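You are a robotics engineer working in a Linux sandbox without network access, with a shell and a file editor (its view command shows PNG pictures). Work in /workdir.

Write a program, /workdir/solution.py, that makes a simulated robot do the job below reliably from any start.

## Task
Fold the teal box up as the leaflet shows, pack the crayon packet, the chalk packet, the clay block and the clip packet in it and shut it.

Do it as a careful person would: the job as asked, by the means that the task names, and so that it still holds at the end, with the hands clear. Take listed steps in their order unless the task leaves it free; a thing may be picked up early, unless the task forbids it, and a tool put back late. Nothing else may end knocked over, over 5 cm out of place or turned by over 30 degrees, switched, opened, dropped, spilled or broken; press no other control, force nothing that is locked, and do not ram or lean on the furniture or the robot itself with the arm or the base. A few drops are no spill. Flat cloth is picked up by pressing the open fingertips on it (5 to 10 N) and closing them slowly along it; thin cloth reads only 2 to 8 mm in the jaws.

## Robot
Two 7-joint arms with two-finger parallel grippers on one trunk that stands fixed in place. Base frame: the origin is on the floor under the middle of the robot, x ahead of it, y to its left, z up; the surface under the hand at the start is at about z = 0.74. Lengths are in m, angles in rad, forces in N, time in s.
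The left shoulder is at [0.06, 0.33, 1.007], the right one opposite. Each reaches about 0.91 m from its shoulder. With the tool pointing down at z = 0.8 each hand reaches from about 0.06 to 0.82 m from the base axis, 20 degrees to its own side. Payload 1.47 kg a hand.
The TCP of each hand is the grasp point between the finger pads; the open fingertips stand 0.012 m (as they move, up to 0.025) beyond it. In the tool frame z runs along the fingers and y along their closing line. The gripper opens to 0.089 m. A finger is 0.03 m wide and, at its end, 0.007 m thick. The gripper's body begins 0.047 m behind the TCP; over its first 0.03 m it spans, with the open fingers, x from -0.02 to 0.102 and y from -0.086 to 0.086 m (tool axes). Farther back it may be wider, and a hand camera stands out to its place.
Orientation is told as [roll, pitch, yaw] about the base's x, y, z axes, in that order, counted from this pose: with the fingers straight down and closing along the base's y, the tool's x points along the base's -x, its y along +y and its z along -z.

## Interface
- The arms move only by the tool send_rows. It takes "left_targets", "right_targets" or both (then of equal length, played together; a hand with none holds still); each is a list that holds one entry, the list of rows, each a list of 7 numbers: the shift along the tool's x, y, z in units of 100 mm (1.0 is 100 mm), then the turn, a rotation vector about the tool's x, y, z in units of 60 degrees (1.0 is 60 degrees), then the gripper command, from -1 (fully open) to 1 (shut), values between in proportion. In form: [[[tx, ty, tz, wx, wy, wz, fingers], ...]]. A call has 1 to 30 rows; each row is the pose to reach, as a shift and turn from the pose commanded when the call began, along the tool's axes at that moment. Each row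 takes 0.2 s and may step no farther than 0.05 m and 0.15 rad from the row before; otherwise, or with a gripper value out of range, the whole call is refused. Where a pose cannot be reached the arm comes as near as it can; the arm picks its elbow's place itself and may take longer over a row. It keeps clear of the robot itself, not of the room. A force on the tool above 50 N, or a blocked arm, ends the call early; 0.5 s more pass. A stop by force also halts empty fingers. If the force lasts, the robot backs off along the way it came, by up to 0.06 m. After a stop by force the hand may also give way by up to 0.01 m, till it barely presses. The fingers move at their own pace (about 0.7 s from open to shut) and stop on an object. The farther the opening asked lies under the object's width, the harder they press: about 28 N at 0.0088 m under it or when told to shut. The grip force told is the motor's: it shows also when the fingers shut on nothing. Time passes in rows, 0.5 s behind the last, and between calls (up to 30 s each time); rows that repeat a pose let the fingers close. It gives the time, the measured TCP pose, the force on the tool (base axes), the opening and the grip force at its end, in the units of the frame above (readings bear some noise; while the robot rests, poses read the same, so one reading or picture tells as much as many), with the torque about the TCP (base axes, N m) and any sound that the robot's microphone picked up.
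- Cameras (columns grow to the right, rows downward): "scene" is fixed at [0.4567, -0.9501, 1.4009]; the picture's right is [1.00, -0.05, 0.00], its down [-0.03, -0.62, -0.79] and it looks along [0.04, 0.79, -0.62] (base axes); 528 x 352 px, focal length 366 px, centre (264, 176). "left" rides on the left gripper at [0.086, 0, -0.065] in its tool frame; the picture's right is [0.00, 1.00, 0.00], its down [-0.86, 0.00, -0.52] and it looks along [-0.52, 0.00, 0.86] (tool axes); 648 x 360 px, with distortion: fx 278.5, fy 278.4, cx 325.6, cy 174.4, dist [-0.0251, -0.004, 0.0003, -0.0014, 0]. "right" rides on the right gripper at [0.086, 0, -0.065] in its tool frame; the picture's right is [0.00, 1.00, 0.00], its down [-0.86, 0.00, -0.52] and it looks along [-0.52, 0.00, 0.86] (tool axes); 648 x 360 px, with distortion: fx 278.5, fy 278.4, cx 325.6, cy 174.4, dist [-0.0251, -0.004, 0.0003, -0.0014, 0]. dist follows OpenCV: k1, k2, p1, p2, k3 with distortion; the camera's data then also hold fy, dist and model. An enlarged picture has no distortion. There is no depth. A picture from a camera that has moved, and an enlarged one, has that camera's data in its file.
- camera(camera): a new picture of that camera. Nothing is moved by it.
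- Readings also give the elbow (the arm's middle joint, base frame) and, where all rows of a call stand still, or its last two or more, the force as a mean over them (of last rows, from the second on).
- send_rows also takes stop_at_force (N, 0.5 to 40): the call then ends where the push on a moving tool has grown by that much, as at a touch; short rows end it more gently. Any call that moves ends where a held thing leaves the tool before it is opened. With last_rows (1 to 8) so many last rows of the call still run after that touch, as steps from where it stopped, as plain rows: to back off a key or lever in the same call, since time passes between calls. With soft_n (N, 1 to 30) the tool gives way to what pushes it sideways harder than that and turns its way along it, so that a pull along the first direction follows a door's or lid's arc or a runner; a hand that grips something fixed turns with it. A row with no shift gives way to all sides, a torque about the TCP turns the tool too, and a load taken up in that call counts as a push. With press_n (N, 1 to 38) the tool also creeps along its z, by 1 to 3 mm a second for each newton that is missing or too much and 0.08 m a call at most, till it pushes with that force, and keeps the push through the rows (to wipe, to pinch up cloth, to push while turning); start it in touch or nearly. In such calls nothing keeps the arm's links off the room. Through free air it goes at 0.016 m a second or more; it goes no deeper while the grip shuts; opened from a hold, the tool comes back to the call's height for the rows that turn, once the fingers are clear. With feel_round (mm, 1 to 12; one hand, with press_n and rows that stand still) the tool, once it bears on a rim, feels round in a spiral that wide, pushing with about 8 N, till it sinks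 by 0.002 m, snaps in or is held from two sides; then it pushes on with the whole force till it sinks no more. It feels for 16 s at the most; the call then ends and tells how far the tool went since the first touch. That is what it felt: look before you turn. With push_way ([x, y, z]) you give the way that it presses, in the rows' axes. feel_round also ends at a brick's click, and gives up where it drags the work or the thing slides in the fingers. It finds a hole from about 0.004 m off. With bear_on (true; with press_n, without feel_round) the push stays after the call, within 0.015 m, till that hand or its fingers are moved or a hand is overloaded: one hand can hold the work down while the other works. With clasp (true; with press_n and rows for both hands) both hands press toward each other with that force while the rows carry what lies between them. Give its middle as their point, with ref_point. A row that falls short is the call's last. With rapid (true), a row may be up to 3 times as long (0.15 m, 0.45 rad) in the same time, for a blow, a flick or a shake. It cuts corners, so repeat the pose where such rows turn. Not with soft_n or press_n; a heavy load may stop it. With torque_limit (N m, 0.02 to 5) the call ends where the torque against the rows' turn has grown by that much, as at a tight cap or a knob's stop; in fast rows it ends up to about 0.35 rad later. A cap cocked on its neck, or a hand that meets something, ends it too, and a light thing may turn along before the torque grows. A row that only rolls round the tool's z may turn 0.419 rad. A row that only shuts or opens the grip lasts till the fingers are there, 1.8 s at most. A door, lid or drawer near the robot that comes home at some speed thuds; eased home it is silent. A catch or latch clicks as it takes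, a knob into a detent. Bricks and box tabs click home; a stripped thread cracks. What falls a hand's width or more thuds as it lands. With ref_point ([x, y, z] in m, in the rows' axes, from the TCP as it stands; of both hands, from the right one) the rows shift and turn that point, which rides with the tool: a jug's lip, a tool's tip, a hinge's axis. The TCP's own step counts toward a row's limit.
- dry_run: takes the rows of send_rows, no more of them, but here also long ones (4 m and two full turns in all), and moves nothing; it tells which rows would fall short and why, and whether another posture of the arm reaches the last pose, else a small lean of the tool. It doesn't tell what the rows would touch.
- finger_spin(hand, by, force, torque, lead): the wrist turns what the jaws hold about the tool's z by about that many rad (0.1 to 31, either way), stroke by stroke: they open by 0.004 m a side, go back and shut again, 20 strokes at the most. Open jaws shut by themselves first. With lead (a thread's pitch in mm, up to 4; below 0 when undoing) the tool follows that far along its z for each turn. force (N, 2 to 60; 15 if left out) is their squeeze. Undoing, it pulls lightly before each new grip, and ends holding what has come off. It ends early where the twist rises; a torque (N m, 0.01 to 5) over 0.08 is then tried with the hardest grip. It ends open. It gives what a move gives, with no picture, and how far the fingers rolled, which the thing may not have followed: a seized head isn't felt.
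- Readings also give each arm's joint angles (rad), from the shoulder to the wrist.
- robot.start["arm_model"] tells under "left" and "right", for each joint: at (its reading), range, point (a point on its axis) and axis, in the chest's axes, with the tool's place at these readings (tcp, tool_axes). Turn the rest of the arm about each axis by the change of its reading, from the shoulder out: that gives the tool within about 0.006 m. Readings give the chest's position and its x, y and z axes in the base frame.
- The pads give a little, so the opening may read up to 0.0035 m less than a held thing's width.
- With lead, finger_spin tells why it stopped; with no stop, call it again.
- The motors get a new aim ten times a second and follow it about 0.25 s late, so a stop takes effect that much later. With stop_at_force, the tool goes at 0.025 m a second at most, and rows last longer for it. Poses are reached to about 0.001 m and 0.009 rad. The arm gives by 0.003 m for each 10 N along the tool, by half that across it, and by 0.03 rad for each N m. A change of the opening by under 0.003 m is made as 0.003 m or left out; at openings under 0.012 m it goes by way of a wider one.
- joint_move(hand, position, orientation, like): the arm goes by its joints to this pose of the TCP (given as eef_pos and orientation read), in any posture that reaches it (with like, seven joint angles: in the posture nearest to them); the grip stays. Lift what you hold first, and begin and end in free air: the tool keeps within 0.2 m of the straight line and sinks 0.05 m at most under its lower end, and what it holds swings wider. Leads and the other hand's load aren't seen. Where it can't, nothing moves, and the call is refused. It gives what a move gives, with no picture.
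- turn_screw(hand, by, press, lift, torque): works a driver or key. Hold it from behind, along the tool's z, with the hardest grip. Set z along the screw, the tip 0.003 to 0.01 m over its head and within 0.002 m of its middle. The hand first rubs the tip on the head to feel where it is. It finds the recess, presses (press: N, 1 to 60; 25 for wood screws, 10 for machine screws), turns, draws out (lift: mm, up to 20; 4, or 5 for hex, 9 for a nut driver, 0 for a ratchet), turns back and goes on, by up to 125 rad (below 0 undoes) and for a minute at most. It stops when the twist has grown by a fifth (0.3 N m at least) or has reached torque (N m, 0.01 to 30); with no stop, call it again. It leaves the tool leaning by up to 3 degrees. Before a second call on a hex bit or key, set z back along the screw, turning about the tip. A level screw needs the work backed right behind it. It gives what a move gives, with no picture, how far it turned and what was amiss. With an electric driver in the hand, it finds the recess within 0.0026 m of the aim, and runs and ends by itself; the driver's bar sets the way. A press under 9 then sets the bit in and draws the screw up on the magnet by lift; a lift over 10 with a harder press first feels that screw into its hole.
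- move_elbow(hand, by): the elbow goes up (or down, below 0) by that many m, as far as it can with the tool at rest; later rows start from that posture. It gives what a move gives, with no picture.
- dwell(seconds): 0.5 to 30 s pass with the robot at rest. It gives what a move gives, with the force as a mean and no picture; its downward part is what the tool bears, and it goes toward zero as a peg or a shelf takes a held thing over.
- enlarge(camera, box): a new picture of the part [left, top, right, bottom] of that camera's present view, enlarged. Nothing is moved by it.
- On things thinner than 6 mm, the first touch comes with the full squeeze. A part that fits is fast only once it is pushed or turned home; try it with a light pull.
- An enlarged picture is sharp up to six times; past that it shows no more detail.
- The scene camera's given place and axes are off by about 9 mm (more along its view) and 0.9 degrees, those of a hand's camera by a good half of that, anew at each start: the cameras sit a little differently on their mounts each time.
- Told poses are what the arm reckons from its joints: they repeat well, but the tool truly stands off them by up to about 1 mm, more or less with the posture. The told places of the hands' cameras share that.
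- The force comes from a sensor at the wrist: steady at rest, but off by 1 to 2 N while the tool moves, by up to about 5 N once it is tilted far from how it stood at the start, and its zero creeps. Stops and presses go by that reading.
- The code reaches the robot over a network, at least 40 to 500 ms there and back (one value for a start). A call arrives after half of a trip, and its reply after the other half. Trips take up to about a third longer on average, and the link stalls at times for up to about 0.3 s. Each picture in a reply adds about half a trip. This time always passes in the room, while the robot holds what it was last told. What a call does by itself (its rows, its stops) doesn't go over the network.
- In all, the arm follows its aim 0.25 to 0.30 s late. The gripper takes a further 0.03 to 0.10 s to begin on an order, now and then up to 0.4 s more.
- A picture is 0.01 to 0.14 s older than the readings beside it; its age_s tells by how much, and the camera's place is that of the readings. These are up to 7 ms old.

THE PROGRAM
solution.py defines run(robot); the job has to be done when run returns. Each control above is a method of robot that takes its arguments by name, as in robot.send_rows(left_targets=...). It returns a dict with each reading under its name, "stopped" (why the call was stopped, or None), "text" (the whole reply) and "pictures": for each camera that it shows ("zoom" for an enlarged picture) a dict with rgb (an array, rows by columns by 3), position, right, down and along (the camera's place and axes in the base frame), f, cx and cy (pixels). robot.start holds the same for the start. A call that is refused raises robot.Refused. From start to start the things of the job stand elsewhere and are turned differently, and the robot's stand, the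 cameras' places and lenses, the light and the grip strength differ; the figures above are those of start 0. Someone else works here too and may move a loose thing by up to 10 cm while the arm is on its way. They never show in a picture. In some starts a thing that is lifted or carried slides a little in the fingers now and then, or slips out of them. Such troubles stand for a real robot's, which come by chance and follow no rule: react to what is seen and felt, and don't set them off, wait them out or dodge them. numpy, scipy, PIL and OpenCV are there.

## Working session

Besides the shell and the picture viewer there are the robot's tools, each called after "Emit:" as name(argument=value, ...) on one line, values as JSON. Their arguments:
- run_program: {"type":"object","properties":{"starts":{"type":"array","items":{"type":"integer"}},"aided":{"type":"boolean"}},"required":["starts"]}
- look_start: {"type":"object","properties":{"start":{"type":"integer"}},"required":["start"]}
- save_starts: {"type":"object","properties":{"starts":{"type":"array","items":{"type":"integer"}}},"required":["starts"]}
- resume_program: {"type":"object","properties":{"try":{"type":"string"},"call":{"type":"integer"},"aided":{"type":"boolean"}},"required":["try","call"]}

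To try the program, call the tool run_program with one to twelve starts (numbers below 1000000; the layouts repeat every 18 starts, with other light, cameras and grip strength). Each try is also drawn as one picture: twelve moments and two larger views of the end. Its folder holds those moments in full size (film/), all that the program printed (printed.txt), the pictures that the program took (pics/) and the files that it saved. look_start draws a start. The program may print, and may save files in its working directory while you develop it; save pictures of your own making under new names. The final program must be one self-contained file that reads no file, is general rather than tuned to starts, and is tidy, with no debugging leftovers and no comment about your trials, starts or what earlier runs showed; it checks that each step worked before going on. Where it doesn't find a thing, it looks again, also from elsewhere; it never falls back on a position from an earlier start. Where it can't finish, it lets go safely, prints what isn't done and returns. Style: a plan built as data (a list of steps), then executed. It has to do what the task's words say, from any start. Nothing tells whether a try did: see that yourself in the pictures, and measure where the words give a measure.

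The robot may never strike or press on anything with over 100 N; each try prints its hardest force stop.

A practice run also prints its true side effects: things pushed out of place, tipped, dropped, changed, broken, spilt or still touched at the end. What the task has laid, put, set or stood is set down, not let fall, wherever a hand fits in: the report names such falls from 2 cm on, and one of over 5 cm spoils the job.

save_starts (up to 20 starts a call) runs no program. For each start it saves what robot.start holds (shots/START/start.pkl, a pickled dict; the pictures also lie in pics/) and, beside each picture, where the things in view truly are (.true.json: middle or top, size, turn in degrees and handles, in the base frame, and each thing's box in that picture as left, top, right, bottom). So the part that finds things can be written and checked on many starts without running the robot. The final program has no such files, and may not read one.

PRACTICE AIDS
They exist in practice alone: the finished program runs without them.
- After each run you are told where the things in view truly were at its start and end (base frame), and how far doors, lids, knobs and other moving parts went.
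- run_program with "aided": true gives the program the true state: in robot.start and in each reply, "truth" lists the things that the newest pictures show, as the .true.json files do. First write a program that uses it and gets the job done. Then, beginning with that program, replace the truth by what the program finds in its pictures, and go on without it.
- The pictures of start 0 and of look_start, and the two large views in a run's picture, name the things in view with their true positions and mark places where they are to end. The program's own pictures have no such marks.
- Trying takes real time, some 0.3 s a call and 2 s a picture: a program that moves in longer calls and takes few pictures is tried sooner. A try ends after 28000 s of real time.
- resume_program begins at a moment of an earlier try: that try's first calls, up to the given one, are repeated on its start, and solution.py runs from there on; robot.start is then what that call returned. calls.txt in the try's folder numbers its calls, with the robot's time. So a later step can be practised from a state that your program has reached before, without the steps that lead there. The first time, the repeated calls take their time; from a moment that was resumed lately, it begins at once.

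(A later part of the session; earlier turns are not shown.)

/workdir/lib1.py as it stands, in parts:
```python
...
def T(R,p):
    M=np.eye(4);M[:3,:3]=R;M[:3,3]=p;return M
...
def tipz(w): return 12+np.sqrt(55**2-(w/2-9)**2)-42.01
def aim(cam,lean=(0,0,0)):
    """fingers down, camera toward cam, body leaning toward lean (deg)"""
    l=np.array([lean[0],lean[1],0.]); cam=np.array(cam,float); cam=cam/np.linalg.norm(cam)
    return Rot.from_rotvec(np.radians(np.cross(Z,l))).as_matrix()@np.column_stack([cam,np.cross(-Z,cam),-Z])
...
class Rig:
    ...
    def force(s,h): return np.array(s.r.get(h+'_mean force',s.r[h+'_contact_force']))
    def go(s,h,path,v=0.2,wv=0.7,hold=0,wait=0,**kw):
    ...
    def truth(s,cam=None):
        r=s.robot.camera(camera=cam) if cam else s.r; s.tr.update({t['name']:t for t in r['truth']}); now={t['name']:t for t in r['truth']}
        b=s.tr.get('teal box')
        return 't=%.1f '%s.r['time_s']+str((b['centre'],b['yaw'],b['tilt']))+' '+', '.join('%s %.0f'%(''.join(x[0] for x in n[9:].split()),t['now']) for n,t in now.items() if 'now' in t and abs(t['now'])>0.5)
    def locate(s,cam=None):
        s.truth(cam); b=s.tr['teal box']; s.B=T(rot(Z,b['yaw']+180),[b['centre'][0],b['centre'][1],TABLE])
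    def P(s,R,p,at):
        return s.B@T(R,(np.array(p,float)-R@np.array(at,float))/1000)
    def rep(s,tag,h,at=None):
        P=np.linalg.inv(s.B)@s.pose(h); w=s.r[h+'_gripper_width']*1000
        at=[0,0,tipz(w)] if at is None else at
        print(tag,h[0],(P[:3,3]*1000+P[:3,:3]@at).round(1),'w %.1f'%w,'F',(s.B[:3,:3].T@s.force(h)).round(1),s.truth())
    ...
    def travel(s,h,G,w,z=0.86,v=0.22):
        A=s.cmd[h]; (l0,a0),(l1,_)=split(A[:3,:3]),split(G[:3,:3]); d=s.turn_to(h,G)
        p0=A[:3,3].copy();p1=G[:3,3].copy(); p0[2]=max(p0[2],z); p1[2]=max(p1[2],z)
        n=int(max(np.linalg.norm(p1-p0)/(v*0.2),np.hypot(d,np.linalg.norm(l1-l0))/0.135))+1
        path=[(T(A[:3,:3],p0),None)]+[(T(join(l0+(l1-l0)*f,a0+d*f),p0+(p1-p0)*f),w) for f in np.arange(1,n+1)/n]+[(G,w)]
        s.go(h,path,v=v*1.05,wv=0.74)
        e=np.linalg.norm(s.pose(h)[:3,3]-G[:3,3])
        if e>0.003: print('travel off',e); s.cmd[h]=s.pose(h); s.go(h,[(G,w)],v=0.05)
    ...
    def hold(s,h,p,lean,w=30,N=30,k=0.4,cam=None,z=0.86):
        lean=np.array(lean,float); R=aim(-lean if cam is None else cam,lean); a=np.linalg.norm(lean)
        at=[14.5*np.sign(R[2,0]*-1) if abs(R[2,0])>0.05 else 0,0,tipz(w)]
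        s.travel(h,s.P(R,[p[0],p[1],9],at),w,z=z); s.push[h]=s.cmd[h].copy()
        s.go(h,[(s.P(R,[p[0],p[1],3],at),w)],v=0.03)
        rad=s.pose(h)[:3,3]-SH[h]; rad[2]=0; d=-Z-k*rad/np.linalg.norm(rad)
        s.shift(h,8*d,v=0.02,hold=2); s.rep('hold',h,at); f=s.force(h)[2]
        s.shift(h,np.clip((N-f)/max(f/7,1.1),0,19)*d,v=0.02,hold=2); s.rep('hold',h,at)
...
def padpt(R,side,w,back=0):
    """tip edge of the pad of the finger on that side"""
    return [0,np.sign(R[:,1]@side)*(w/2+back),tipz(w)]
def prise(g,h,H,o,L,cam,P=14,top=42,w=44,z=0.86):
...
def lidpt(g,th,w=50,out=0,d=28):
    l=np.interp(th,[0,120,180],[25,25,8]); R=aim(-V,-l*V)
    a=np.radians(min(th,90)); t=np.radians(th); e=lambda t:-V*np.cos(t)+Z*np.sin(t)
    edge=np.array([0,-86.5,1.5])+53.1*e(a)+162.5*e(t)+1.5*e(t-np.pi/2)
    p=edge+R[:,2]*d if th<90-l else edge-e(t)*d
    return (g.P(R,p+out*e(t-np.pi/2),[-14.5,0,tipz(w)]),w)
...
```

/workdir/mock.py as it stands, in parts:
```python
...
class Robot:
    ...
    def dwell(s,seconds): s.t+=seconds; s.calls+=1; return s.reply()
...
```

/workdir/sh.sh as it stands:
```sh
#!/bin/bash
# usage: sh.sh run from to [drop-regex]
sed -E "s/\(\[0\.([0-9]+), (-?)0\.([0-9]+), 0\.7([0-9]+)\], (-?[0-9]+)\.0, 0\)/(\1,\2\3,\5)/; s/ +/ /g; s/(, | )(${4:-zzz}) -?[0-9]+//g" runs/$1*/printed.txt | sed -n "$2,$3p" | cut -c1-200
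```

View /workdir/runs/036_start9/film.png

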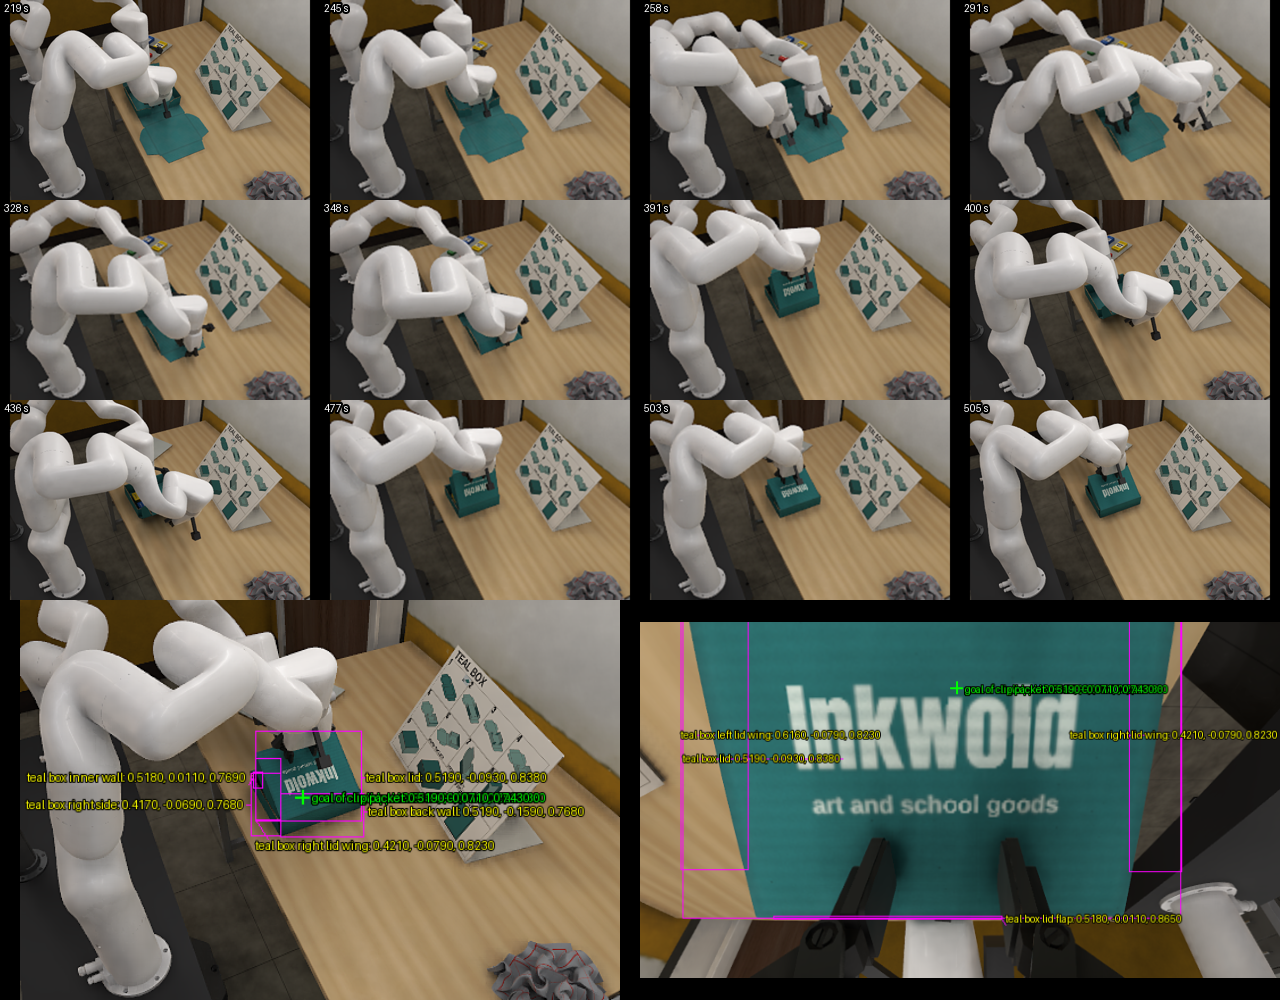

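```bash
cd /workdir && awk '$2>462 && $2<492' runs/036_start9/calls.txt; ls runs/036_start9/pics
```

```text
198 463.3 s send_rows
199 464.7 s send_rows
200 465.7 s send_rows
201 467.1 s send_rows
202 468.5 s send_rows
203 470.6 s send_rows
204 471.6 s send_rows
205 475.2 s send_rows
206 477.0 s send_rows
207 478.8 s send_rows
208 480.5 s send_rows
209 481.9 s send_rows
210 483.1 s send_rows
211 484.4 s send_rows
212 486.1 s send_rows
213 487.8 s send_rows
214 488.8 s send_rows
215 489.9 s send_rows
133_left.json
133_left.png
204_scene.json
204_scene.png
214_scene.json
214_scene.png
224_scene.json
224_scene.png
234_scene.json
234_scene.png
266_scene.json
266_scene.png
```

```bash
cd /workdir && cat > main.py <<'E'
def run(robot):
    g=Rig(robot); g.locate('left'); g.w['left']=47; g.w['right']=50
    h='left'; R=aim(V); P=lambda z:g.P(R,[0,82,z],[0,0,tipz(60)])
    g.travel(h,P(62),60,z=0.8)
    for z in(56,54,52,50,48,46,44):
        g.go(h,[(P(z),60)],v=0.03,hold=2); g.rep(('press',z),h)
        if 'click' in g.r['text'] or g.r['stopped']: break
    g.go(h,[(P(80),60)],v=0.06); g.rep('pressed',h)
    R=aim(U,45*V); F=lambda v,z:(g.P(R,[0,v,z],padpt(R,-V,0,4.3)),0)
    g.travel(h,F(110,68)[0],0,z=0.8); g.locate(); r='right'
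    def lid(a,b,**k): g.go(r,[lidpt(g,t) for t in np.linspace(a,b,int(abs(b-a)/6)+2)[1:]],v=0.1,hold=2); g.rep(('shut',b),r)
    lid(40,130); lid(130,163)
    g.go(h,[F(71,68)],v=0.04,hold=1); g.rep('tuck',h)
    lid(163,168)
    g.go(h,[F(110,68)],v=0.08); g.rep('untuck',h)
    for a,b in((168,174),(174,178),(178,180),(180,181),(181,182),(182,183)): lid(a,b)
    g.r=robot.dwell(seconds=5); g.rep('dwelt',r); print(g.truth('scene'))
    for a,b in((183,178),(178,174),(174,165),(165,150)): lid(a,b)
    print(g.truth('scene'))
E
cat lib1.py body.py main.py > solution.py && python3 mock.py 9 | grep -E "MOCK|==|OFF|off "
```

```text
   MOCK call 2 t=3 {'hands': -22.171, 'arms': 9.015}
   MOCK call 3 t=5 {'hands': -22.171, 'arms': 12.035}
   MOCK call 4 t=6 {'hands': -22.171, 'arms': 13.139}
   MOCK call 5 t=7 {'hands': -22.171, 'arms': 14.287}
   MOCK call 6 t=8 {'hands': -22.171, 'arms': 15.475}
   MOCK call 7 t=9 {'hands': -22.171, 'arms': 16.703}
   MOCK call 8 t=11 {'hands': -22.171, 'arms': 17.967}
   MOCK call 9 t=12 {'hands': -22.171, 'arms': 19.265}
   MOCK call 10 t=13 {'hands': -22.171, 'arms': 2.187}
   MOCK call 11 t=17 {'hands': -22.171, 'arms': 2.141}
   MOCK call 12 t=23 {'right j7': -3.054, 'right short mm': -13.646, 'right short deg': -47.499}
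   MOCK call 13 t=25 {'right short mm': -0.093, 'right short deg': -23.835, 'right j7': -3.054}
   MOCK call 14 t=27 {'right short mm': -0.09, 'right short deg': -23.023, 'right j7': -3.054}
   MOCK call 16 t=30 {'right short mm': -0.075, 'right short deg': -19.694, 'right j7': -3.054}
   MOCK call 18 t=32 {'right short mm': -0.074, 'right short deg': -19.494, 'right j7': -3.054}
   MOCK call 19 t=34 {'right short mm': -0.073, 'right short deg': -19.089, 'right j7': -3.054}
   MOCK call 20 t=35 {'right short mm': -0.073, 'right short deg': -18.988, 'right j7': -3.054}
   MOCK call 21 t=36 {'right short mm': -0.073, 'right short deg': -19.008, 'right j7': -3.054}
   MOCK call 22 t=37 {'right short mm': -0.073, 'right short deg': -19.029, 'right j7': -3.054}
   MOCK call 23 t=38 {'right short mm': -0.073, 'right short deg': -19.052, 'right j7': -3.054}
   MOCK call 26 t=45 {'right short mm': -0.073, 'right short deg': -19.092, 'right j7': -3.054}
   MOCK call 27 t=46 {'right short mm': -0.074, 'right short deg': -19.313, 'right j7': -3.054}
   MOCK call 28 t=47 {'right short mm': -0.076, 'right short deg': -19.912, 'right j7': -3.054}
   MOCK call 29 t=49 {'right short mm': -0.082, 'right short deg': -21.255, 'right j7': -3.054}
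== start 9 calls 30 t 49
```

Emit:
resume_program(try="036_start9", call=202, aided=true)

```text
start 9: the program ran to its end; ended at 510 s after 24 calls; force stops 0; side effects: art box lid is still touched; picture: runs/037_start9/film.png
truly, at the start (base frame, m): teal box middle [0.515, -0.069, 0.741], turned 179.0 degrees; crayon packet middle [0.727, 0.292, 0.757], turned 118.0 degrees; teal box inside top [0.515, -0.071, 0.743], turned 179.0 degrees; chalk packet middle [0.686, 0.371, 0.759], turned 118.0 degrees; clay block middle [0.612, 0.231, 0.758], turned 118.0 degrees; clip packet middle [0.57, 0.311, 0.758], turned 118.0 degrees; teal box back wall middle [0.512, -0.182, 0.741], turned to -0.0 degrees (shut 90.0, open 0.0); teal box right side middle [0.387, -0.066, 0.741], turned to 0.0 degrees (shut 90.0, open 0.0); teal box right back ear middle [0.384, -0.178, 0.741], turned to 0.0 degrees (shut 90.0, open 0.0); teal box front wall middle [0.518, 0.044, 0.741], turned to -0.0 degrees (shut 90.0, open 0.0); teal box left side middle [0.643, -0.072, 0.741], turned to 0.0 degrees (shut 90.0, open 0.0); teal box left back ear middle [0.64, -0.185, 0.741], turned to 0.0 degrees (shut 90.0, open 0.0); teal box wall top middle [0.519, 0.074, 0.741], turned to -0.0 degrees (shut 90.0, open 0.0); order board middle [0.649, 0.301, 0.744], turned 118.0 degrees; teal box right front ear middle [0.39, 0.047, 0.741], turned to -0.0 degrees (shut 90.0, open 0.0); teal box lid middle [0.509, -0.29, 0.741], turned to 0.0 degrees (shut 90.0, open 0.0)
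truly, at the end (base frame, m): teal box middle [0.516, -0.064, 0.741], turned -180.0 degrees; crayon packet middle [0.479, -0.033, 0.751], turned 90.0 degrees; teal box inside top [0.516, -0.066, 0.743], turned -180.0 degrees; chalk packet middle [0.474, -0.103, 0.753], turned 90.0 degrees; clay block middle [0.559, -0.103, 0.752], turned 90.0 degrees; clip packet middle [0.564, -0.034, 0.752], turned 90.0 degrees; teal box wall top middle [0.515, 0.019, 0.795], turned to 80.5 degrees (shut 90.0, open 0.0); teal box lid middle [0.516, -0.084, 0.833], turned to 67.1 degrees (shut 90.0, open 0.0); teal box front wall middle [0.515, 0.023, 0.768], turned to 89.5 degrees (shut 90.0, open 0.0); teal box inner wall middle [0.515, 0.016, 0.77], turned to 98.7 degrees (shut 90.0, open 0.0); teal box left front ear middle [0.588, 0.02, 0.768], turned to 89.6 degrees (shut 90.0, open 0.0); teal box right lid wing middle [0.418, -0.072, 0.817], turned to 87.7 degrees (shut 90.0, open 0.0); teal box left lid wing middle [0.613, -0.071, 0.817], turned to 88.7 degrees (shut 90.0, open 0.0); teal box back wall middle [0.516, -0.153, 0.768], turned to 84.3 degrees (shut 90.0, open 0.0); teal box right side middle [0.414, -0.064, 0.768], turned to 89.5 degrees (shut 90.0, open 0.0); teal box left side middle [0.617, -0.064, 0.768], turned to 89.5 degrees (shut 90.0, open 0.0)
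truly, parts that move: teal box back wall turns from 90 (shut) to 0 (open) degrees: -0 at the start, -0.1 to 90.5 on the way, 84.3 at the end; teal box right side turns from 90 (shut) to 0 (open) degrees: 0 at the start, 0 to 90.1 on the way, 89.5 at the end; teal box right back ear turns from 90 (shut) to 0 (open) degrees: 0 at the start, 0 to 85.9 on the way, 84.9 at the end; teal box front wall turns from 90 (shut) to 0 (open) degrees: -0 at the start, -0 to 89.6 on the way, 89.5 at the end; teal box left side turns from 90 (shut) to 0 (open) degrees: 0 at the start, 0 to 89.5 on the way, 89.5 at the end; teal box left back ear turns from 90 (shut) to 0 (open) degrees: 0 at the start, 0 to 84.9 on the way, 84.9 at the end; teal box wall top turns from 90 (shut) to 0 (open) degrees: -0 at the start, -0 to 80.5 on the way, 80.5 at the end; teal box right front ear turns from 90 (shut) to 0 (open) degrees: -0 at the start, -0 to 89.9 on the way, 89.6 at the end
89
('shut', 168) r [-0.3 29.8 82.8] w 50.0 F [ 0.1 -2.4  4.6] t=489.8 ([0.516, -0.064, 0.741], -180.0, 0) wt 80, lf 122, l 77, iw 99, fw 90, lfe 90, rfe 90, rlw 88, llw 89, rs 89
untuck l [ -0.2 112.8  66.2] w 0.0 F [ 0.5  1.6 -0.7] t=491.2 ([0.516, -0.064, 0.741], -180.0, 0) l 78, wt 80, lf 103, fw 90, iw 99, lfe 90, rfe 90, rlw 88, llw 89, rs 89
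('shut', 174) r [-0.9 32.5 67.9] w 50.0 F [1.2 0.1 2.2] t=492.6 ([0.516, -0.064, 0.741], -180.0, 0) l 85, wt 80, lf 102, fw 90, iw 99, lfe 90, rfe 90, rlw 88, llw 89, rs 89
('shut', 178) r [-0.7 33.3 58.8] w 49.7 F [-0.5 -0.1  1.9] t=493.8 ([0.516, -0.064, 0.741], -180.0, 0) l 90, wt 80, lf 102, fw 90, iw 99, lfe 90, rfe 90, rlw 88, llw 89, rs 89
('shut', 180) r [-0.1 33.7 54.6] w 50.0 F [-0.1  0.2  2.7] t=495.0 ([0.516, -0.064, 0.741], -180.0, 0) l 92, wt 80, lf 102, iw 99, fw 90, lfe 90, rfe 90, rlw 88, llw 89, rs 90
('shut', 181) r [-0.3 33.7 53.6] w 50.0 F [-0.8 -0.4  4.8] t=496.2 ([0.516, -0.064, 0.741], -180.0, 0) l 92, wt 80, lf 102, iw 99, fw 90, lfe 90, rfe 90, rlw 88, llw 89, rs 90
('shut', 182) r [-0.1 33.6 53.4] w 50.8 F [-1.9 -1.2  8.3] t=497.4 ([0.516, -0.064, 0.741], -180.0, 0) l 92, wt 80, lf 102, iw 99, fw 90, lfe 90, rfe 90, rlw 88, llw 89, rs 90
('shut', 183) r [-0.  33.6 53.3] w 50.8 F [-1.7 -1.4 11.6] t=498.6 ([0.516, -0.064, 0.741], -180.0, 0) l 92, wt 80, lf 102, iw 99, fw 90, lfe 90, rfe 90, rlw 88, llw 89, rs 90
dwelt r [ 0.1 33.7 53.3] w 50.8 F [-1.2 -1.1 11.4] t=504.2 ([0.516, -0.064, 0.741], -180.0, 0) l 92, wt 80, lf 103, iw 99, fw 90, lfe 90, rfe 90, rlw 88, llw 89, rs 90
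t=504.2 ([0.516, -0.064, 0.741], -180.0, 0) l 92, wt 80, iw 99, fw 90, lfe 90, rfe 90, rlw 88, llw 89, rs 90, ls 90
('shut', 178) r [-0.7 33.2 58.3] w 49.7 F [-0.2  0.2  1.2] t=505.6 ([0.516, -0.064, 0.741], -180.0, 0) l 91, wt 80, fw 90, iw 99, lfe 90, rfe 90, rlw 88, llw 89, rs 90, ls 90
('shut', 174) r [-1.  32.8 67.4] w 49.7 F [-0.1  0.1  1.3] t=506.8 ([0.516, -0.064, 0.741], -180.0, 0) l 88, wt 80, fw 90, iw 99, lfe 90, rfe 90, rlw 88, llw 89, rs 90, ls 90
('shut', 165) r [-0.7 28.9 88. ] w 50.0 F [0.2 0.1 1. ] t=508.2 ([0.516, -0.064, 0.741], -180.0, 0) l 79, wt 80, fw 90, iw 99, lfe 90, rfe 90, rlw 88, llw 89, rs 90, ls 90
('shut', 150) r [ -0.4  15.  118.5] w 50.0 F [0.2 0.3 0.9] t=509.8 ([0.516, -0.064, 0.741], -180.0, 0) wt 80, l 67, fw 90, iw 99, lfe 90, rfe 90, rlw 88, llw 89, bw 84, rs 90
t=509.8 ([0.516, -0.064, 0.741], -180.0, 0) wt 80, l 67, fw 90, iw 99, lfe 90, rfe 90, rlw 88, llw 89, bw 84, rs 90
```

```bash
cd /workdir && ./sh.sh 037 1 200 'lfe|rfe|fw|rs|ls'; cat runs/037_start9/calls.txt | tail -26
```

```text
('press', 56) l [ 0.4 81.4 57.2] w 59.8 F [-0.5 0.9 1.2] t=473.3 (516,-065,-180) wt 80, iw 99, lf 86, l 10, rlw 86
 >> heard: click, click
('press', 54) l [ 0.6 81.4 57. ] w 60.5 F [-1.6 1.7 4.5] t=474.5 (516,-065,-180) wt 80, iw 99, lf 86, l 10, rlw 86
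pressed l [ 0.1 81.2 80.7] w 59.8 F [-0.3 1. -0.9] t=475.7 (516,-065,-180) wt 80, lf 86, iw 99, l 10, rlw 86, llw 89
('shut', 130) r [ -1. -14.4 153.4] w 50.0 F [ 0.6 -0.5 1.3] t=484.5 (516,-064,-180) wt 80, l 40, lf 86, iw 99, rlw 86, llw 89, bw 90
('shut', 163) r [-0.6 27.5 92.6] w 50.0 F [0.6 0.3 1.4] t=486.7 (516,-064,-180) l 72, lf 86, wt 80, iw 99, rlw 87, llw 89
tuck l [ 0.6 73.6 65.2] w 0.0 F [-0.3 2.3 -0.7] t=488.5 (516,-064,-180) lf 112, wt 80, l 73, iw 99, rlw 87, llw 89
('shut', 168) r [-0.3 29.8 82.8] w 50.0 F [ 0.1 -2.4 4.6] t=489.8 (516,-064,-180) wt 80, lf 122, l 77, iw 99, rlw 88, llw 89
untuck l [ -0.2 112.8 66.2] w 0.0 F [ 0.5 1.6 -0.7] t=491.2 (516,-064,-180) l 78, wt 80, lf 103, iw 99, rlw 88, llw 89
('shut', 174) r [-0.9 32.5 67.9] w 50.0 F [1.2 0.1 2.2] t=492.6 (516,-064,-180) l 85, wt 80, lf 102, iw 99, rlw 88, llw 89
('shut', 178) r [-0.7 33.3 58.8] w 49.7 F [-0.5 -0.1 1.9] t=493.8 (516,-064,-180) l 90, wt 80, lf 102, iw 99, rlw 88, llw 89
('shut', 180) r [-0.1 33.7 54.6] w 50.0 F [-0.1 0.2 2.7] t=495.0 (516,-064,-180) l 92, wt 80, lf 102, iw 99, rlw 88, llw 89
('shut', 181) r [-0.3 33.7 53.6] w 50.0 F [-0.8 -0.4 4.8] t=496.2 (516,-064,-180) l 92, wt 80, lf 102, iw 99, rlw 88, llw 89
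('shut', 182) r [-0.1 33.6 53.4] w 50.8 F [-1.9 -1.2 8.3] t=497.4 (516,-064,-180) l 92, wt 80, lf 102, iw 99, rlw 88, llw 89
('shut', 183) r [-0. 33.6 53.3] w 50.8 F [-1.7 -1.4 11.6] t=498.6 (516,-064,-180) l 92, wt 80, lf 102, iw 99, rlw 88, llw 89
dwelt r [ 0.1 33.7 53.3] w 50.8 F [-1.2 -1.1 11.4] t=504.2 (516,-064,-180) l 92, wt 80, lf 103, iw 99, rlw 88, llw 89
t=504.2 (516,-064,-180) l 92, wt 80, iw 99, rlw 88, llw 89
('shut', 178) r [-0.7 33.2 58.3] w 49.7 F [-0.2 0.2 1.2] t=505.6 (516,-064,-180) l 91, wt 80, iw 99, rlw 88, llw 89
('shut', 174) r [-1. 32.8 67.4] w 49.7 F [-0.1 0.1 1.3] t=506.8 (516,-064,-180) l 88, wt 80, iw 99, rlw 88, llw 89
('shut', 165) r [-0.7 28.9 88. ] w 50.0 F [0.2 0.1 1. ] t=508.2 (516,-064,-180) l 79, wt 80, iw 99, rlw 88, llw 89
('shut', 150) r [ -0.4 15. 118.5] w 50.0 F [0.2 0.3 0.9] t=509.8 (516,-064,-180) wt 80, l 67, iw 99, rlw 88, llw 89, bw 84
t=509.8 (516,-064,-180) wt 80, l 67, iw 99, rlw 88, llw 89, bw 84
201 467.1 s send_rows
202 468.5 s send_rows
203 468.6 s camera
204 472.1 s send_rows
205 473.3 s send_rows
206 474.5 s send_rows
207 475.7 s send_rows
208 479.5 s send_rows
209 484.5 s send_rows
210 486.7 s send_rows
211 488.5 s send_rows
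212 489.8 s send_rows
213 491.2 s send_rows
214 492.6 s send_rows
215 493.8 s send_rows
216 495.0 s send_rows
217 496.2 s send_rows
218 497.4 s send_rows
219 498.6 s send_rows
220 504.2 s dwell
221 504.3 s camera
222 505.6 s send_rows
223 506.8 s send_rows
224 508.2 s send_rows
225 509.8 s send_rows
226 509.9 s camera
```

```bash
cd /workdir && python3 - <<'E'
import json,glob
names=set()
for f in glob.glob('shots/*/pics/*.true.json'):
    for t in json.load(open(f))['things']:
        k=(t['name'],tuple(sorted(set(t)-{'box'})))
        if k not in names: names.add(k); print(t)
E
```

```text
{'name': 'teal box', 'centre': [0.457, -0.299, 0.741], 'size': [0.203, 0.173, 0.003], 'yaw': 148.0, 'tilt': 0, 'foot_top_z': [0.74, 0.743], 'box': [257, 163, 339, 229]}
{'name': 'crayon packet', 'centre': [0.696, 0.048, 0.757], 'size': [0.052, 0.09, 0.016], 'yaw': 79.0, 'tilt': 0, 'foot_top_z': [0.749, 0.765]}
{'name': 'teal box inside', 'top': [0.456, -0.301, 0.743], 'size': [0.176, 0.136], 'yaw': 148.0}
{'name': 'chalk packet', 'centre': [0.713, 0.137, 0.759], 'size': [0.044, 0.082, 0.02], 'yaw': 79.0, 'tilt': 0, 'foot_top_z': [0.749, 0.769], 'box': [106, 230, 138, 262]}
{'name': 'clay block', 'centre': [0.569, 0.073, 0.758], 'size': [0.04, 0.075, 0.018], 'yaw': 79.0, 'tilt': 0, 'foot_top_z': [0.749, 0.767], 'box': [170, 255, 195, 273]}
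{'name': 'clip packet', 'centre': [0.586, 0.162, 0.758], 'size': [0.04, 0.06, 0.018], 'yaw': 79.0, 'tilt': 0, 'foot_top_z': [0.749, 0.767], 'box': [136, 264, 164, 292]}
{'name': 'teal box front wall', 'centre': [0.518, -0.203, 0.741], 'moves': 'turns', 'axis': [0.85, -0.53, 0.0], 'pivot': [0.503, -0.226, 0.741], 'now': -0.0, 'shut_open': [90.0, 0.0], 'box': [239, 178, 283, 235]}
{'name': 'teal box wall top', 'centre': [0.533, -0.178, 0.741], 'moves': 'turns', 'axis': [0.85, -0.53, 0.0], 'pivot': [0.532, -0.181, 0.741], 'now': -0.0, 'shut_open': [90.0, 0.0], 'box': [238, 183, 264, 233]}
{'name': 'teal box right side', 'centre': [0.349, -0.231, 0.741], 'moves': 'turns', 'axis': [0.53, 0.85, 0.0], 'pivot': [0.371, -0.245, 0.741], 'now': 0.0, 'shut_open': [90.0, 0.0], 'box': [284, 211, 347, 243]}
{'name': 'teal box right front ear', 'centre': [0.409, -0.136, 0.741], 'handles': [[0.424, -0.119, 0.741]], 'moves': 'turns', 'axis': [0.85, -0.53, 0.0], 'pivot': [0.393, -0.16, 0.741], 'now': 0.0, 'shut_open': [90.0, 0.0], 'box': [265, 229, 292, 247]}
{'name': 'teal box inner wall', 'centre': [0.549, -0.153, 0.741], 'handles': [[0.559, -0.138, 0.741]], 'moves': 'turns', 'axis': [0.85, -0.53, 0.0], 'pivot': [0.535, -0.175, 0.741], 'now': -0.0, 'shut_open': [90.0, 0.0], 'box': [224, 184, 260, 229]}
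{'name': 'teal box back wall', 'centre': [0.397, -0.395, 0.741], 'moves': 'turns', 'axis': [-0.85, 0.53, 0.0], 'pivot': [0.411, -0.373, 0.741], 'now': -0.0, 'shut_open': [90.0, 0.0], 'box': [309, 159, 356, 211]}
{'name': 'teal box left side', 'centre': [0.566, -0.367, 0.741], 'moves': 'turns', 'axis': [-0.53, -0.85, 0.0], 'pivot': [0.543, -0.353, 0.741], 'now': -0.0, 'shut_open': [90.0, 0.0], 'box': [252, 153, 308, 178]}
{'name': 'teal box left front ear', 'centre': [0.626, -0.272, 0.741], 'handles': [[0.629, -0.247, 0.741]], 'moves': 'turns', 'axis': [0.85, -0.53, 0.0], 'pivot': [0.611, -0.297, 0.741], 'now': -0.0, 'shut_open': [90.0, 0.0], 'box': [234, 166, 257, 183]}
{'name': 'teal box right back ear', 'centre': [0.289, -0.326, 0.741], 'handles': [[0.281, -0.348, 0.741]], 'moves': 'turns', 'axis': [-0.85, 0.53, 0.0], 'pivot': [0.304, -0.301, 0.741], 'now': 0.0, 'shut_open': [90.0, 0.0], 'box': [339, 206, 364, 225]}
{'name': 'teal box left back ear', 'centre': [0.506, -0.463, 0.741], 'handles': [[0.485, -0.476, 0.741]], 'moves': 'turns', 'axis': [-0.85, 0.53, 0.0], 'pivot': [0.522, -0.438, 0.741], 'now': 0.0, 'shut_open': [90.0, 0.0], 'box': [301, 150, 325, 163]}
{'name': 'order board', 'centre': [0.387, 0.219, 0.744], 'size': [0.18, 0.27, 0.009], 'yaw': 129.0, 'tilt': 0, 'foot_top_z': [0.74, 0.749], 'box': [135, 119, 228, 173]}
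{'name': 'teal box lid', 'centre': [0.517, -0.447, 0.741], 'moves': 'turns', 'axis': [-1.0, 0.03, 0.0], 'pivot': [0.519, -0.365, 0.741], 'now': 0.0, 'shut_open': [90.0, 0.0], 'box': [243, 225, 344, 313]}
{'name': 'teal box right lid wing', 'centre': [0.399, -0.447, 0.741], 'handles': [[0.382, -0.459, 0.741]], 'moves': 'turns', 'axis': [0.03, 1.0, 0.0], 'pivot': [0.42, -0.445, 0.741], 'now': 0.0, 'shut_open': [90.0, 0.0], 'box': [237, 258, 274, 313]}
{'name': 'teal box left lid wing', 'centre': [0.639, -0.389, 0.741], 'handles': [[0.654, -0.402, 0.741]], 'moves': 'turns', 'axis': [-0.05, -1.0, 0.0], 'pivot': [0.618, -0.384, 0.741], 'now': 0.0, 'shut_open': [90.0, 0.0]}
{'name': 'box leaflet', 'centre': [0.832, -0.285, 0.873], 'size': [0.42, 0.193, 0.265], 'yaw': -77.0, 'tilt': 0, 'foot_top_z': [0.74, 1.005], 'box': [182, 31, 345, 182]}
```

```bash
cd /workdir && cat > main.py <<'E'
def run(robot):
    g=Rig(robot); g.locate('left'); g.w['left']=30; g.w['right']=30
    g.travel('right',g.P(aim(-V),[-140,-300,110],[0,0,0]),44)
    g.locate(); g.hold('left',[50,-195],25*V); g.locate()
    prise(g,'right',[-97,-215,0],-U,43,-V)
    g.locate(); h='right'; H=np.array([-97,-262,0.]); o=-U; L=43; l=12; w=30
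    r=L-14; R=aim(-V,o*l); at=padpt(R,o,w)
    def pt(th,out=0,dz=0):
        t=np.radians(th)
        edge=o*(L*np.cos(t)+1.5*np.sin(t))+Z*(1.5+L*np.sin(t)-1.5*np.cos(t))
        face=o*(r*np.cos(t)+1.5*np.sin(t))+Z*(1.5+r*np.sin(t)-1.5*np.cos(t))
        p=edge+R[:,2]*min(L-r,edge[2]-4) if th<90-l else face
        return (g.P(R,H+p+o*out+Z*dz,at),w)
    arc=lambda a,b:[pt(t) for t in np.linspace(a,b,int(abs(b-a)/12)+2)]
    def now(tag):
        g.truth(); print(tag,'t %.1f'%g.r['time_s'],g.tr['teal box right lid wing']['now'],(g.B[:3,:3].T@g.force(h)).round(2))
    g.go(h,[pt(18,out=9)])
    for top,dw in((95,0),(95,0),(95,0),(95,0),(95,10),(95,0),(95,30),(95,0),(125,0),(125,0),(125,0),(95,0)):
        g.go(h,arc(25,top),v=0.1,hold=1); now(('at',top))
        if dw:
            for k in range(3): g.r=robot.dwell(seconds=dw/3); now('  dwell')
        g.go(h,arc(top,25),v=0.1,hold=1); now('     rest')
    for k in range(3): g.r=robot.dwell(seconds=5); now('  free')
E
cat lib1.py body.py main.py > solution.py
```

```text
(no output)
```

Emit:
resume_program(try="035_start9", call=99, aided=true)

```text
start 9: the program ran to its end; ended at 383 s after 44 calls; force stops 0; side effects: art box lid is still touched; art box right dust is still touched; picture: runs/038_start9/film.png
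truly, at the start (base frame, m): teal box middle [0.515, -0.069, 0.741], turned 179.0 degrees; crayon packet middle [0.727, 0.292, 0.757], turned 118.0 degrees; teal box inside top [0.515, -0.071, 0.743], turned 179.0 degrees; chalk packet middle [0.686, 0.371, 0.759], turned 118.0 degrees; clay block middle [0.612, 0.231, 0.758], turned 118.0 degrees; clip packet middle [0.57, 0.311, 0.758], turned 118.0 degrees; teal box back wall middle [0.512, -0.182, 0.741], turned to -0.0 degrees (shut 90.0, open 0.0); teal box right side middle [0.387, -0.066, 0.741], turned to 0.0 degrees (shut 90.0, open 0.0); teal box right back ear middle [0.384, -0.178, 0.741], turned to 0.0 degrees (shut 90.0, open 0.0); teal box front wall middle [0.518, 0.044, 0.741], turned to -0.0 degrees (shut 90.0, open 0.0); teal box left side middle [0.643, -0.072, 0.741], turned to 0.0 degrees (shut 90.0, open 0.0); teal box left back ear middle [0.64, -0.185, 0.741], turned to 0.0 degrees (shut 90.0, open 0.0); teal box wall top middle [0.519, 0.074, 0.741], turned to -0.0 degrees (shut 90.0, open 0.0); order board middle [0.649, 0.301, 0.744], turned 118.0 degrees; teal box right front ear middle [0.39, 0.047, 0.741], turned to -0.0 degrees (shut 90.0, open 0.0); teal box lid middle [0.509, -0.29, 0.741], turned to 0.0 degrees (shut 90.0, open 0.0)
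truly, at the end (base frame, m): teal box middle [0.517, -0.069, 0.742], turned -179.0 degrees; crayon packet middle [0.727, 0.292, 0.757], turned 118.0 degrees; teal box inside top [0.517, -0.071, 0.743], turned -179.0 degrees; chalk packet middle [0.686, 0.371, 0.759], turned 118.0 degrees; clay block middle [0.612, 0.231, 0.758], turned 118.0 degrees; clip packet middle [0.57, 0.311, 0.758], turned 118.0 degrees; teal box right lid wing middle [0.407, -0.295, 0.754], turned to 36.9 degrees (shut 90.0, open 0.0); teal box lid middle [0.52, -0.29, 0.741], turned to 0.1 degrees (shut 90.0, open 0.0); teal box left lid wing middle [0.638, -0.292, 0.742], turned to 0.4 degrees (shut 90.0, open 0.0); teal box back wall middle [0.519, -0.182, 0.741], turned to -0.1 degrees (shut 90.0, open 0.0); teal box left back ear middle [0.591, -0.156, 0.769], turned to 80.3 degrees (shut 90.0, open 0.0); teal box lid flap middle [0.522, -0.394, 0.741], turned to 0.1 degrees (shut 90.0, open 0.0); teal box right back ear middle [0.446, -0.158, 0.768], turned to 80.6 degrees (shut 90.0, open 0.0); teal box left side middle [0.619, -0.067, 0.768], turned to 88.7 degrees (shut 90.0, open 0.0); teal box right side middle [0.415, -0.071, 0.768], turned to 90.0 degrees (shut 90.0, open 0.0); teal box inner wall middle [0.516, 0.011, 0.77], turned to 99.5 degrees (shut 90.0, open 0.0)
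truly, parts that move: teal box back wall turns from 90 (shut) to 0 (open) degrees: -0 at the start, -0.1 to -0 on the way, -0.1 at the end; teal box right side turns from 90 (shut) to 0 (open) degrees: 0 at the start, 0 to 90.1 on the way, 90 at the end; teal box right back ear turns from 90 (shut) to 0 (open) degrees: 0 at the start, 0 to 80.7 on the way, 80.6 at the end; teal box front wall turns from 90 (shut) to 0 (open) degrees: -0 at the start, -0 to 89.6 on the way, 89.6 at the end; teal box left side turns from 90 (shut) to 0 (open) degrees: 0 at the start, 0 to 89.5 on the way, 88.7 at the end; teal box left back ear turns from 90 (shut) to 0 (open) degrees: 0 at the start, 0 to 80.4 on the way, 80.3 at the end; teal box wall top turns from 90 (shut) to 0 (open) degrees: -0 at the start, -0 to 77.9 on the way, 77.9 at the end; teal box right front ear turns from 90 (shut) to 0 (open) degrees: -0 at the start, -0 to 89.6 on the way, 89.6 at the end
hold l [  49.7 -195.1    3.3] w 30.4 F [ 1.3 -1.4  9. ] t=254.3 ([0.515, -0.072, 0.742], 179.0, 0) lbe 80, rbe 81, ls 90, rs 90, iw 101, lfe 90
OFF left 0.025237854214287286
hold l [  48.9 -194.2    2.8] w 30.1 F [ 0.9 -4.1 24.6] t=256.4 ([0.515, -0.072, 0.742], 179.0, 0) lbe 80, rbe 81, ls 89, rs 90, iw 100, lfe 90
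at edge r [-139.9 -214.4    0.9] w 45.1 F [-5.   1.9  6.6] t=259.7 ([0.515, -0.072, 0.742], 179.0, 0) lbe 80, rbe 81, ls 89, rs 90, iw 100, lfe 90
prised r [-127.2 -214.9   26.8] w 46.5 F [-12.    0.4   3.4] t=263.9 ([0.516, -0.071, 0.742], 180.0, 0) rlw 35, lbe 80, rbe 81, ls 89, rs 90, iw 100, lfe 90
let go r [-144.6 -215.1   20.1] w 44.1 F [0.2 0.2 0.2] t=265.1 ([0.516, -0.071, 0.742], 180.0, 0) rlw 12, lbe 80, rbe 81, ls 89, rs 90, iw 100, lfe 90
('at', 95) t 268.9 77.4 [-3.9  0.7  1.4]
     rest t 271.1 32.5 [ 1.1 -0.3  1.4]
('at', 95) t 273.3 77.9 [-4.7 -0.4  1.8]
     rest t 275.5 33.2 [ 1.4 -0.8  1.4]
('at', 95) t 277.7 77.8 [-4.1 -0.3  1.7]
     rest t 279.9 32.2 [ 0.5 -0.3  2.9]
('at', 95) t 282.1 77.7 [-4.3 -0.3  1.6]
     rest t 284.3 33.1 [ 1.7 -0.8  1.9]
('at', 95) t 286.5 77.5 [-3.9  0.1  1.4]
  dwell t 290.4 77.6 [-3.85  0.1   1.46]
  dwell t 294.3 77.6 [-3.82  0.07  1.44]
  dwell t 298.1 77.6 [-3.81 -0.    1.42]
     rest t 300.3 32.8 [ 1.8 -0.7  1.9]
('at', 95) t 302.6 77.3 [-3.6 -1.2  0.9]
     rest t 304.8 34.5 [ 1.1 -0.5  2.2]
('at', 95) t 307.0 77.8 [-3.9 -0.1  1.8]
  dwell t 317.5 77.8 [-3.86 -0.09  1.72]
  dwell t 328.1 77.8 [-3.83 -0.15  1.67]
  dwell t 338.7 77.8 [-3.78 -0.26  1.58]
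     rest t 341.0 33.5 [0.4 0.4 3.1]
('at', 95) t 343.2 77.7 [-3.6 -0.2  1.5]
     rest t 345.4 33.7 [1.6 0.1 2.3]
('at', 125) t 348.2 108.4 [-4.2  0.1  4.4]
     rest t 351.0 33.8 [ 1.6 -0.9  2.9]
('at', 125) t 353.8 109.0 [-4.3 -0.7  3.5]
     rest t 356.6 37.3 [ 0.9 -1.1  3.2]
('at', 125) t 359.5 109.0 [-4.1  0.4  3. ]
     rest t 362.3 37.4 [ 0.4 -0.7  3.7]
('at', 95) t 364.5 80.3 [-2.4  1.1  0.3]
     rest t 366.7 37.4 [ 1.3 -0.6  3.2]
  free t 372.2 36.9 [ 1.3  -0.61  3.4 ]
  free t 377.8 36.9 [ 1.24 -0.58  3.47]
  free t 383.4 36.9 [ 1.2  -0.54  3.5 ]
```

```bash
cd /workdir && ./sh.sh 038 1 200 'lfe|rfe|fw|rs|ls'
```

```text
hold l [ 49.7 -195.1 3.3] w 30.4 F [ 1.3 -1.4 9. ] t=254.3 (515,-072,179) lbe 80, rbe 81, iw 101
OFF left 0.025237854214287286
hold l [ 48.9 -194.2 2.8] w 30.1 F [ 0.9 -4.1 24.6] t=256.4 (515,-072,179) lbe 80, rbe 81, iw 100
at edge r [-139.9 -214.4 0.9] w 45.1 F [-5. 1.9 6.6] t=259.7 (515,-072,179) lbe 80, rbe 81, iw 100
prised r [-127.2 -214.9 26.8] w 46.5 F [-12. 0.4 3.4] t=263.9 (516,-071,180) rlw 35, lbe 80, rbe 81, iw 100
let go r [-144.6 -215.1 20.1] w 44.1 F [0.2 0.2 0.2] t=265.1 (516,-071,180) rlw 12, lbe 80, rbe 81, iw 100
('at', 95) t 268.9 77.4 [-3.9 0.7 1.4]
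 rest t 271.1 32.5 [ 1.1 -0.3 1.4]
('at', 95) t 273.3 77.9 [-4.7 -0.4 1.8]
 rest t 275.5 33.2 [ 1.4 -0.8 1.4]
('at', 95) t 277.7 77.8 [-4.1 -0.3 1.7]
 rest t 279.9 32.2 [ 0.5 -0.3 2.9]
('at', 95) t 282.1 77.7 [-4.3 -0.3 1.6]
 rest t 284.3 33.1 [ 1.7 -0.8 1.9]
('at', 95) t 286.5 77.5 [-3.9 0.1 1.4]
 dwell t 290.4 77.6 [-3.85 0.1 1.46]
 dwell t 294.3 77.6 [-3.82 0.07 1.44]
 dwell t 298.1 77.6 [-3.81 -0. 1.42]
 rest t 300.3 32.8 [ 1.8 -0.7 1.9]
('at', 95) t 302.6 77.3 [-3.6 -1.2 0.9]
 rest t 304.8 34.5 [ 1.1 -0.5 2.2]
('at', 95) t 307.0 77.8 [-3.9 -0.1 1.8]
 dwell t 317.5 77.8 [-3.86 -0.09 1.72]
 dwell t 328.1 77.8 [-3.83 -0.15 1.67]
 dwell t 338.7 77.8 [-3.78 -0.26 1.58]
 rest t 341.0 33.5 [0.4 0.4 3.1]
('at', 95) t 343.2 77.7 [-3.6 -0.2 1.5]
 rest t 345.4 33.7 [1.6 0.1 2.3]
('at', 125) t 348.2 108.4 [-4.2 0.1 4.4]
 rest t 351.0 33.8 [ 1.6 -0.9 2.9]
('at', 125) t 353.8 109.0 [-4.3 -0.7 3.5]
 rest t 356.6 37.3 [ 0.9 -1.1 3.2]
('at', 125) t 359.5 109.0 [-4.1 0.4 3. ]
 rest t 362.3 37.4 [ 0.4 -0.7 3.7]
('at', 95) t 364.5 80.3 [-2.4 1.1 0.3]
 rest t 366.7 37.4 [ 1.3 -0.6 3.2]
 free t 372.2 36.9 [ 1.3 -0.61 3.4 ]
 free t 377.8 36.9 [ 1.24 -0.58 3.47]
 free t 383.4 36.9 [ 1.2 -0.54 3.5 ]
```

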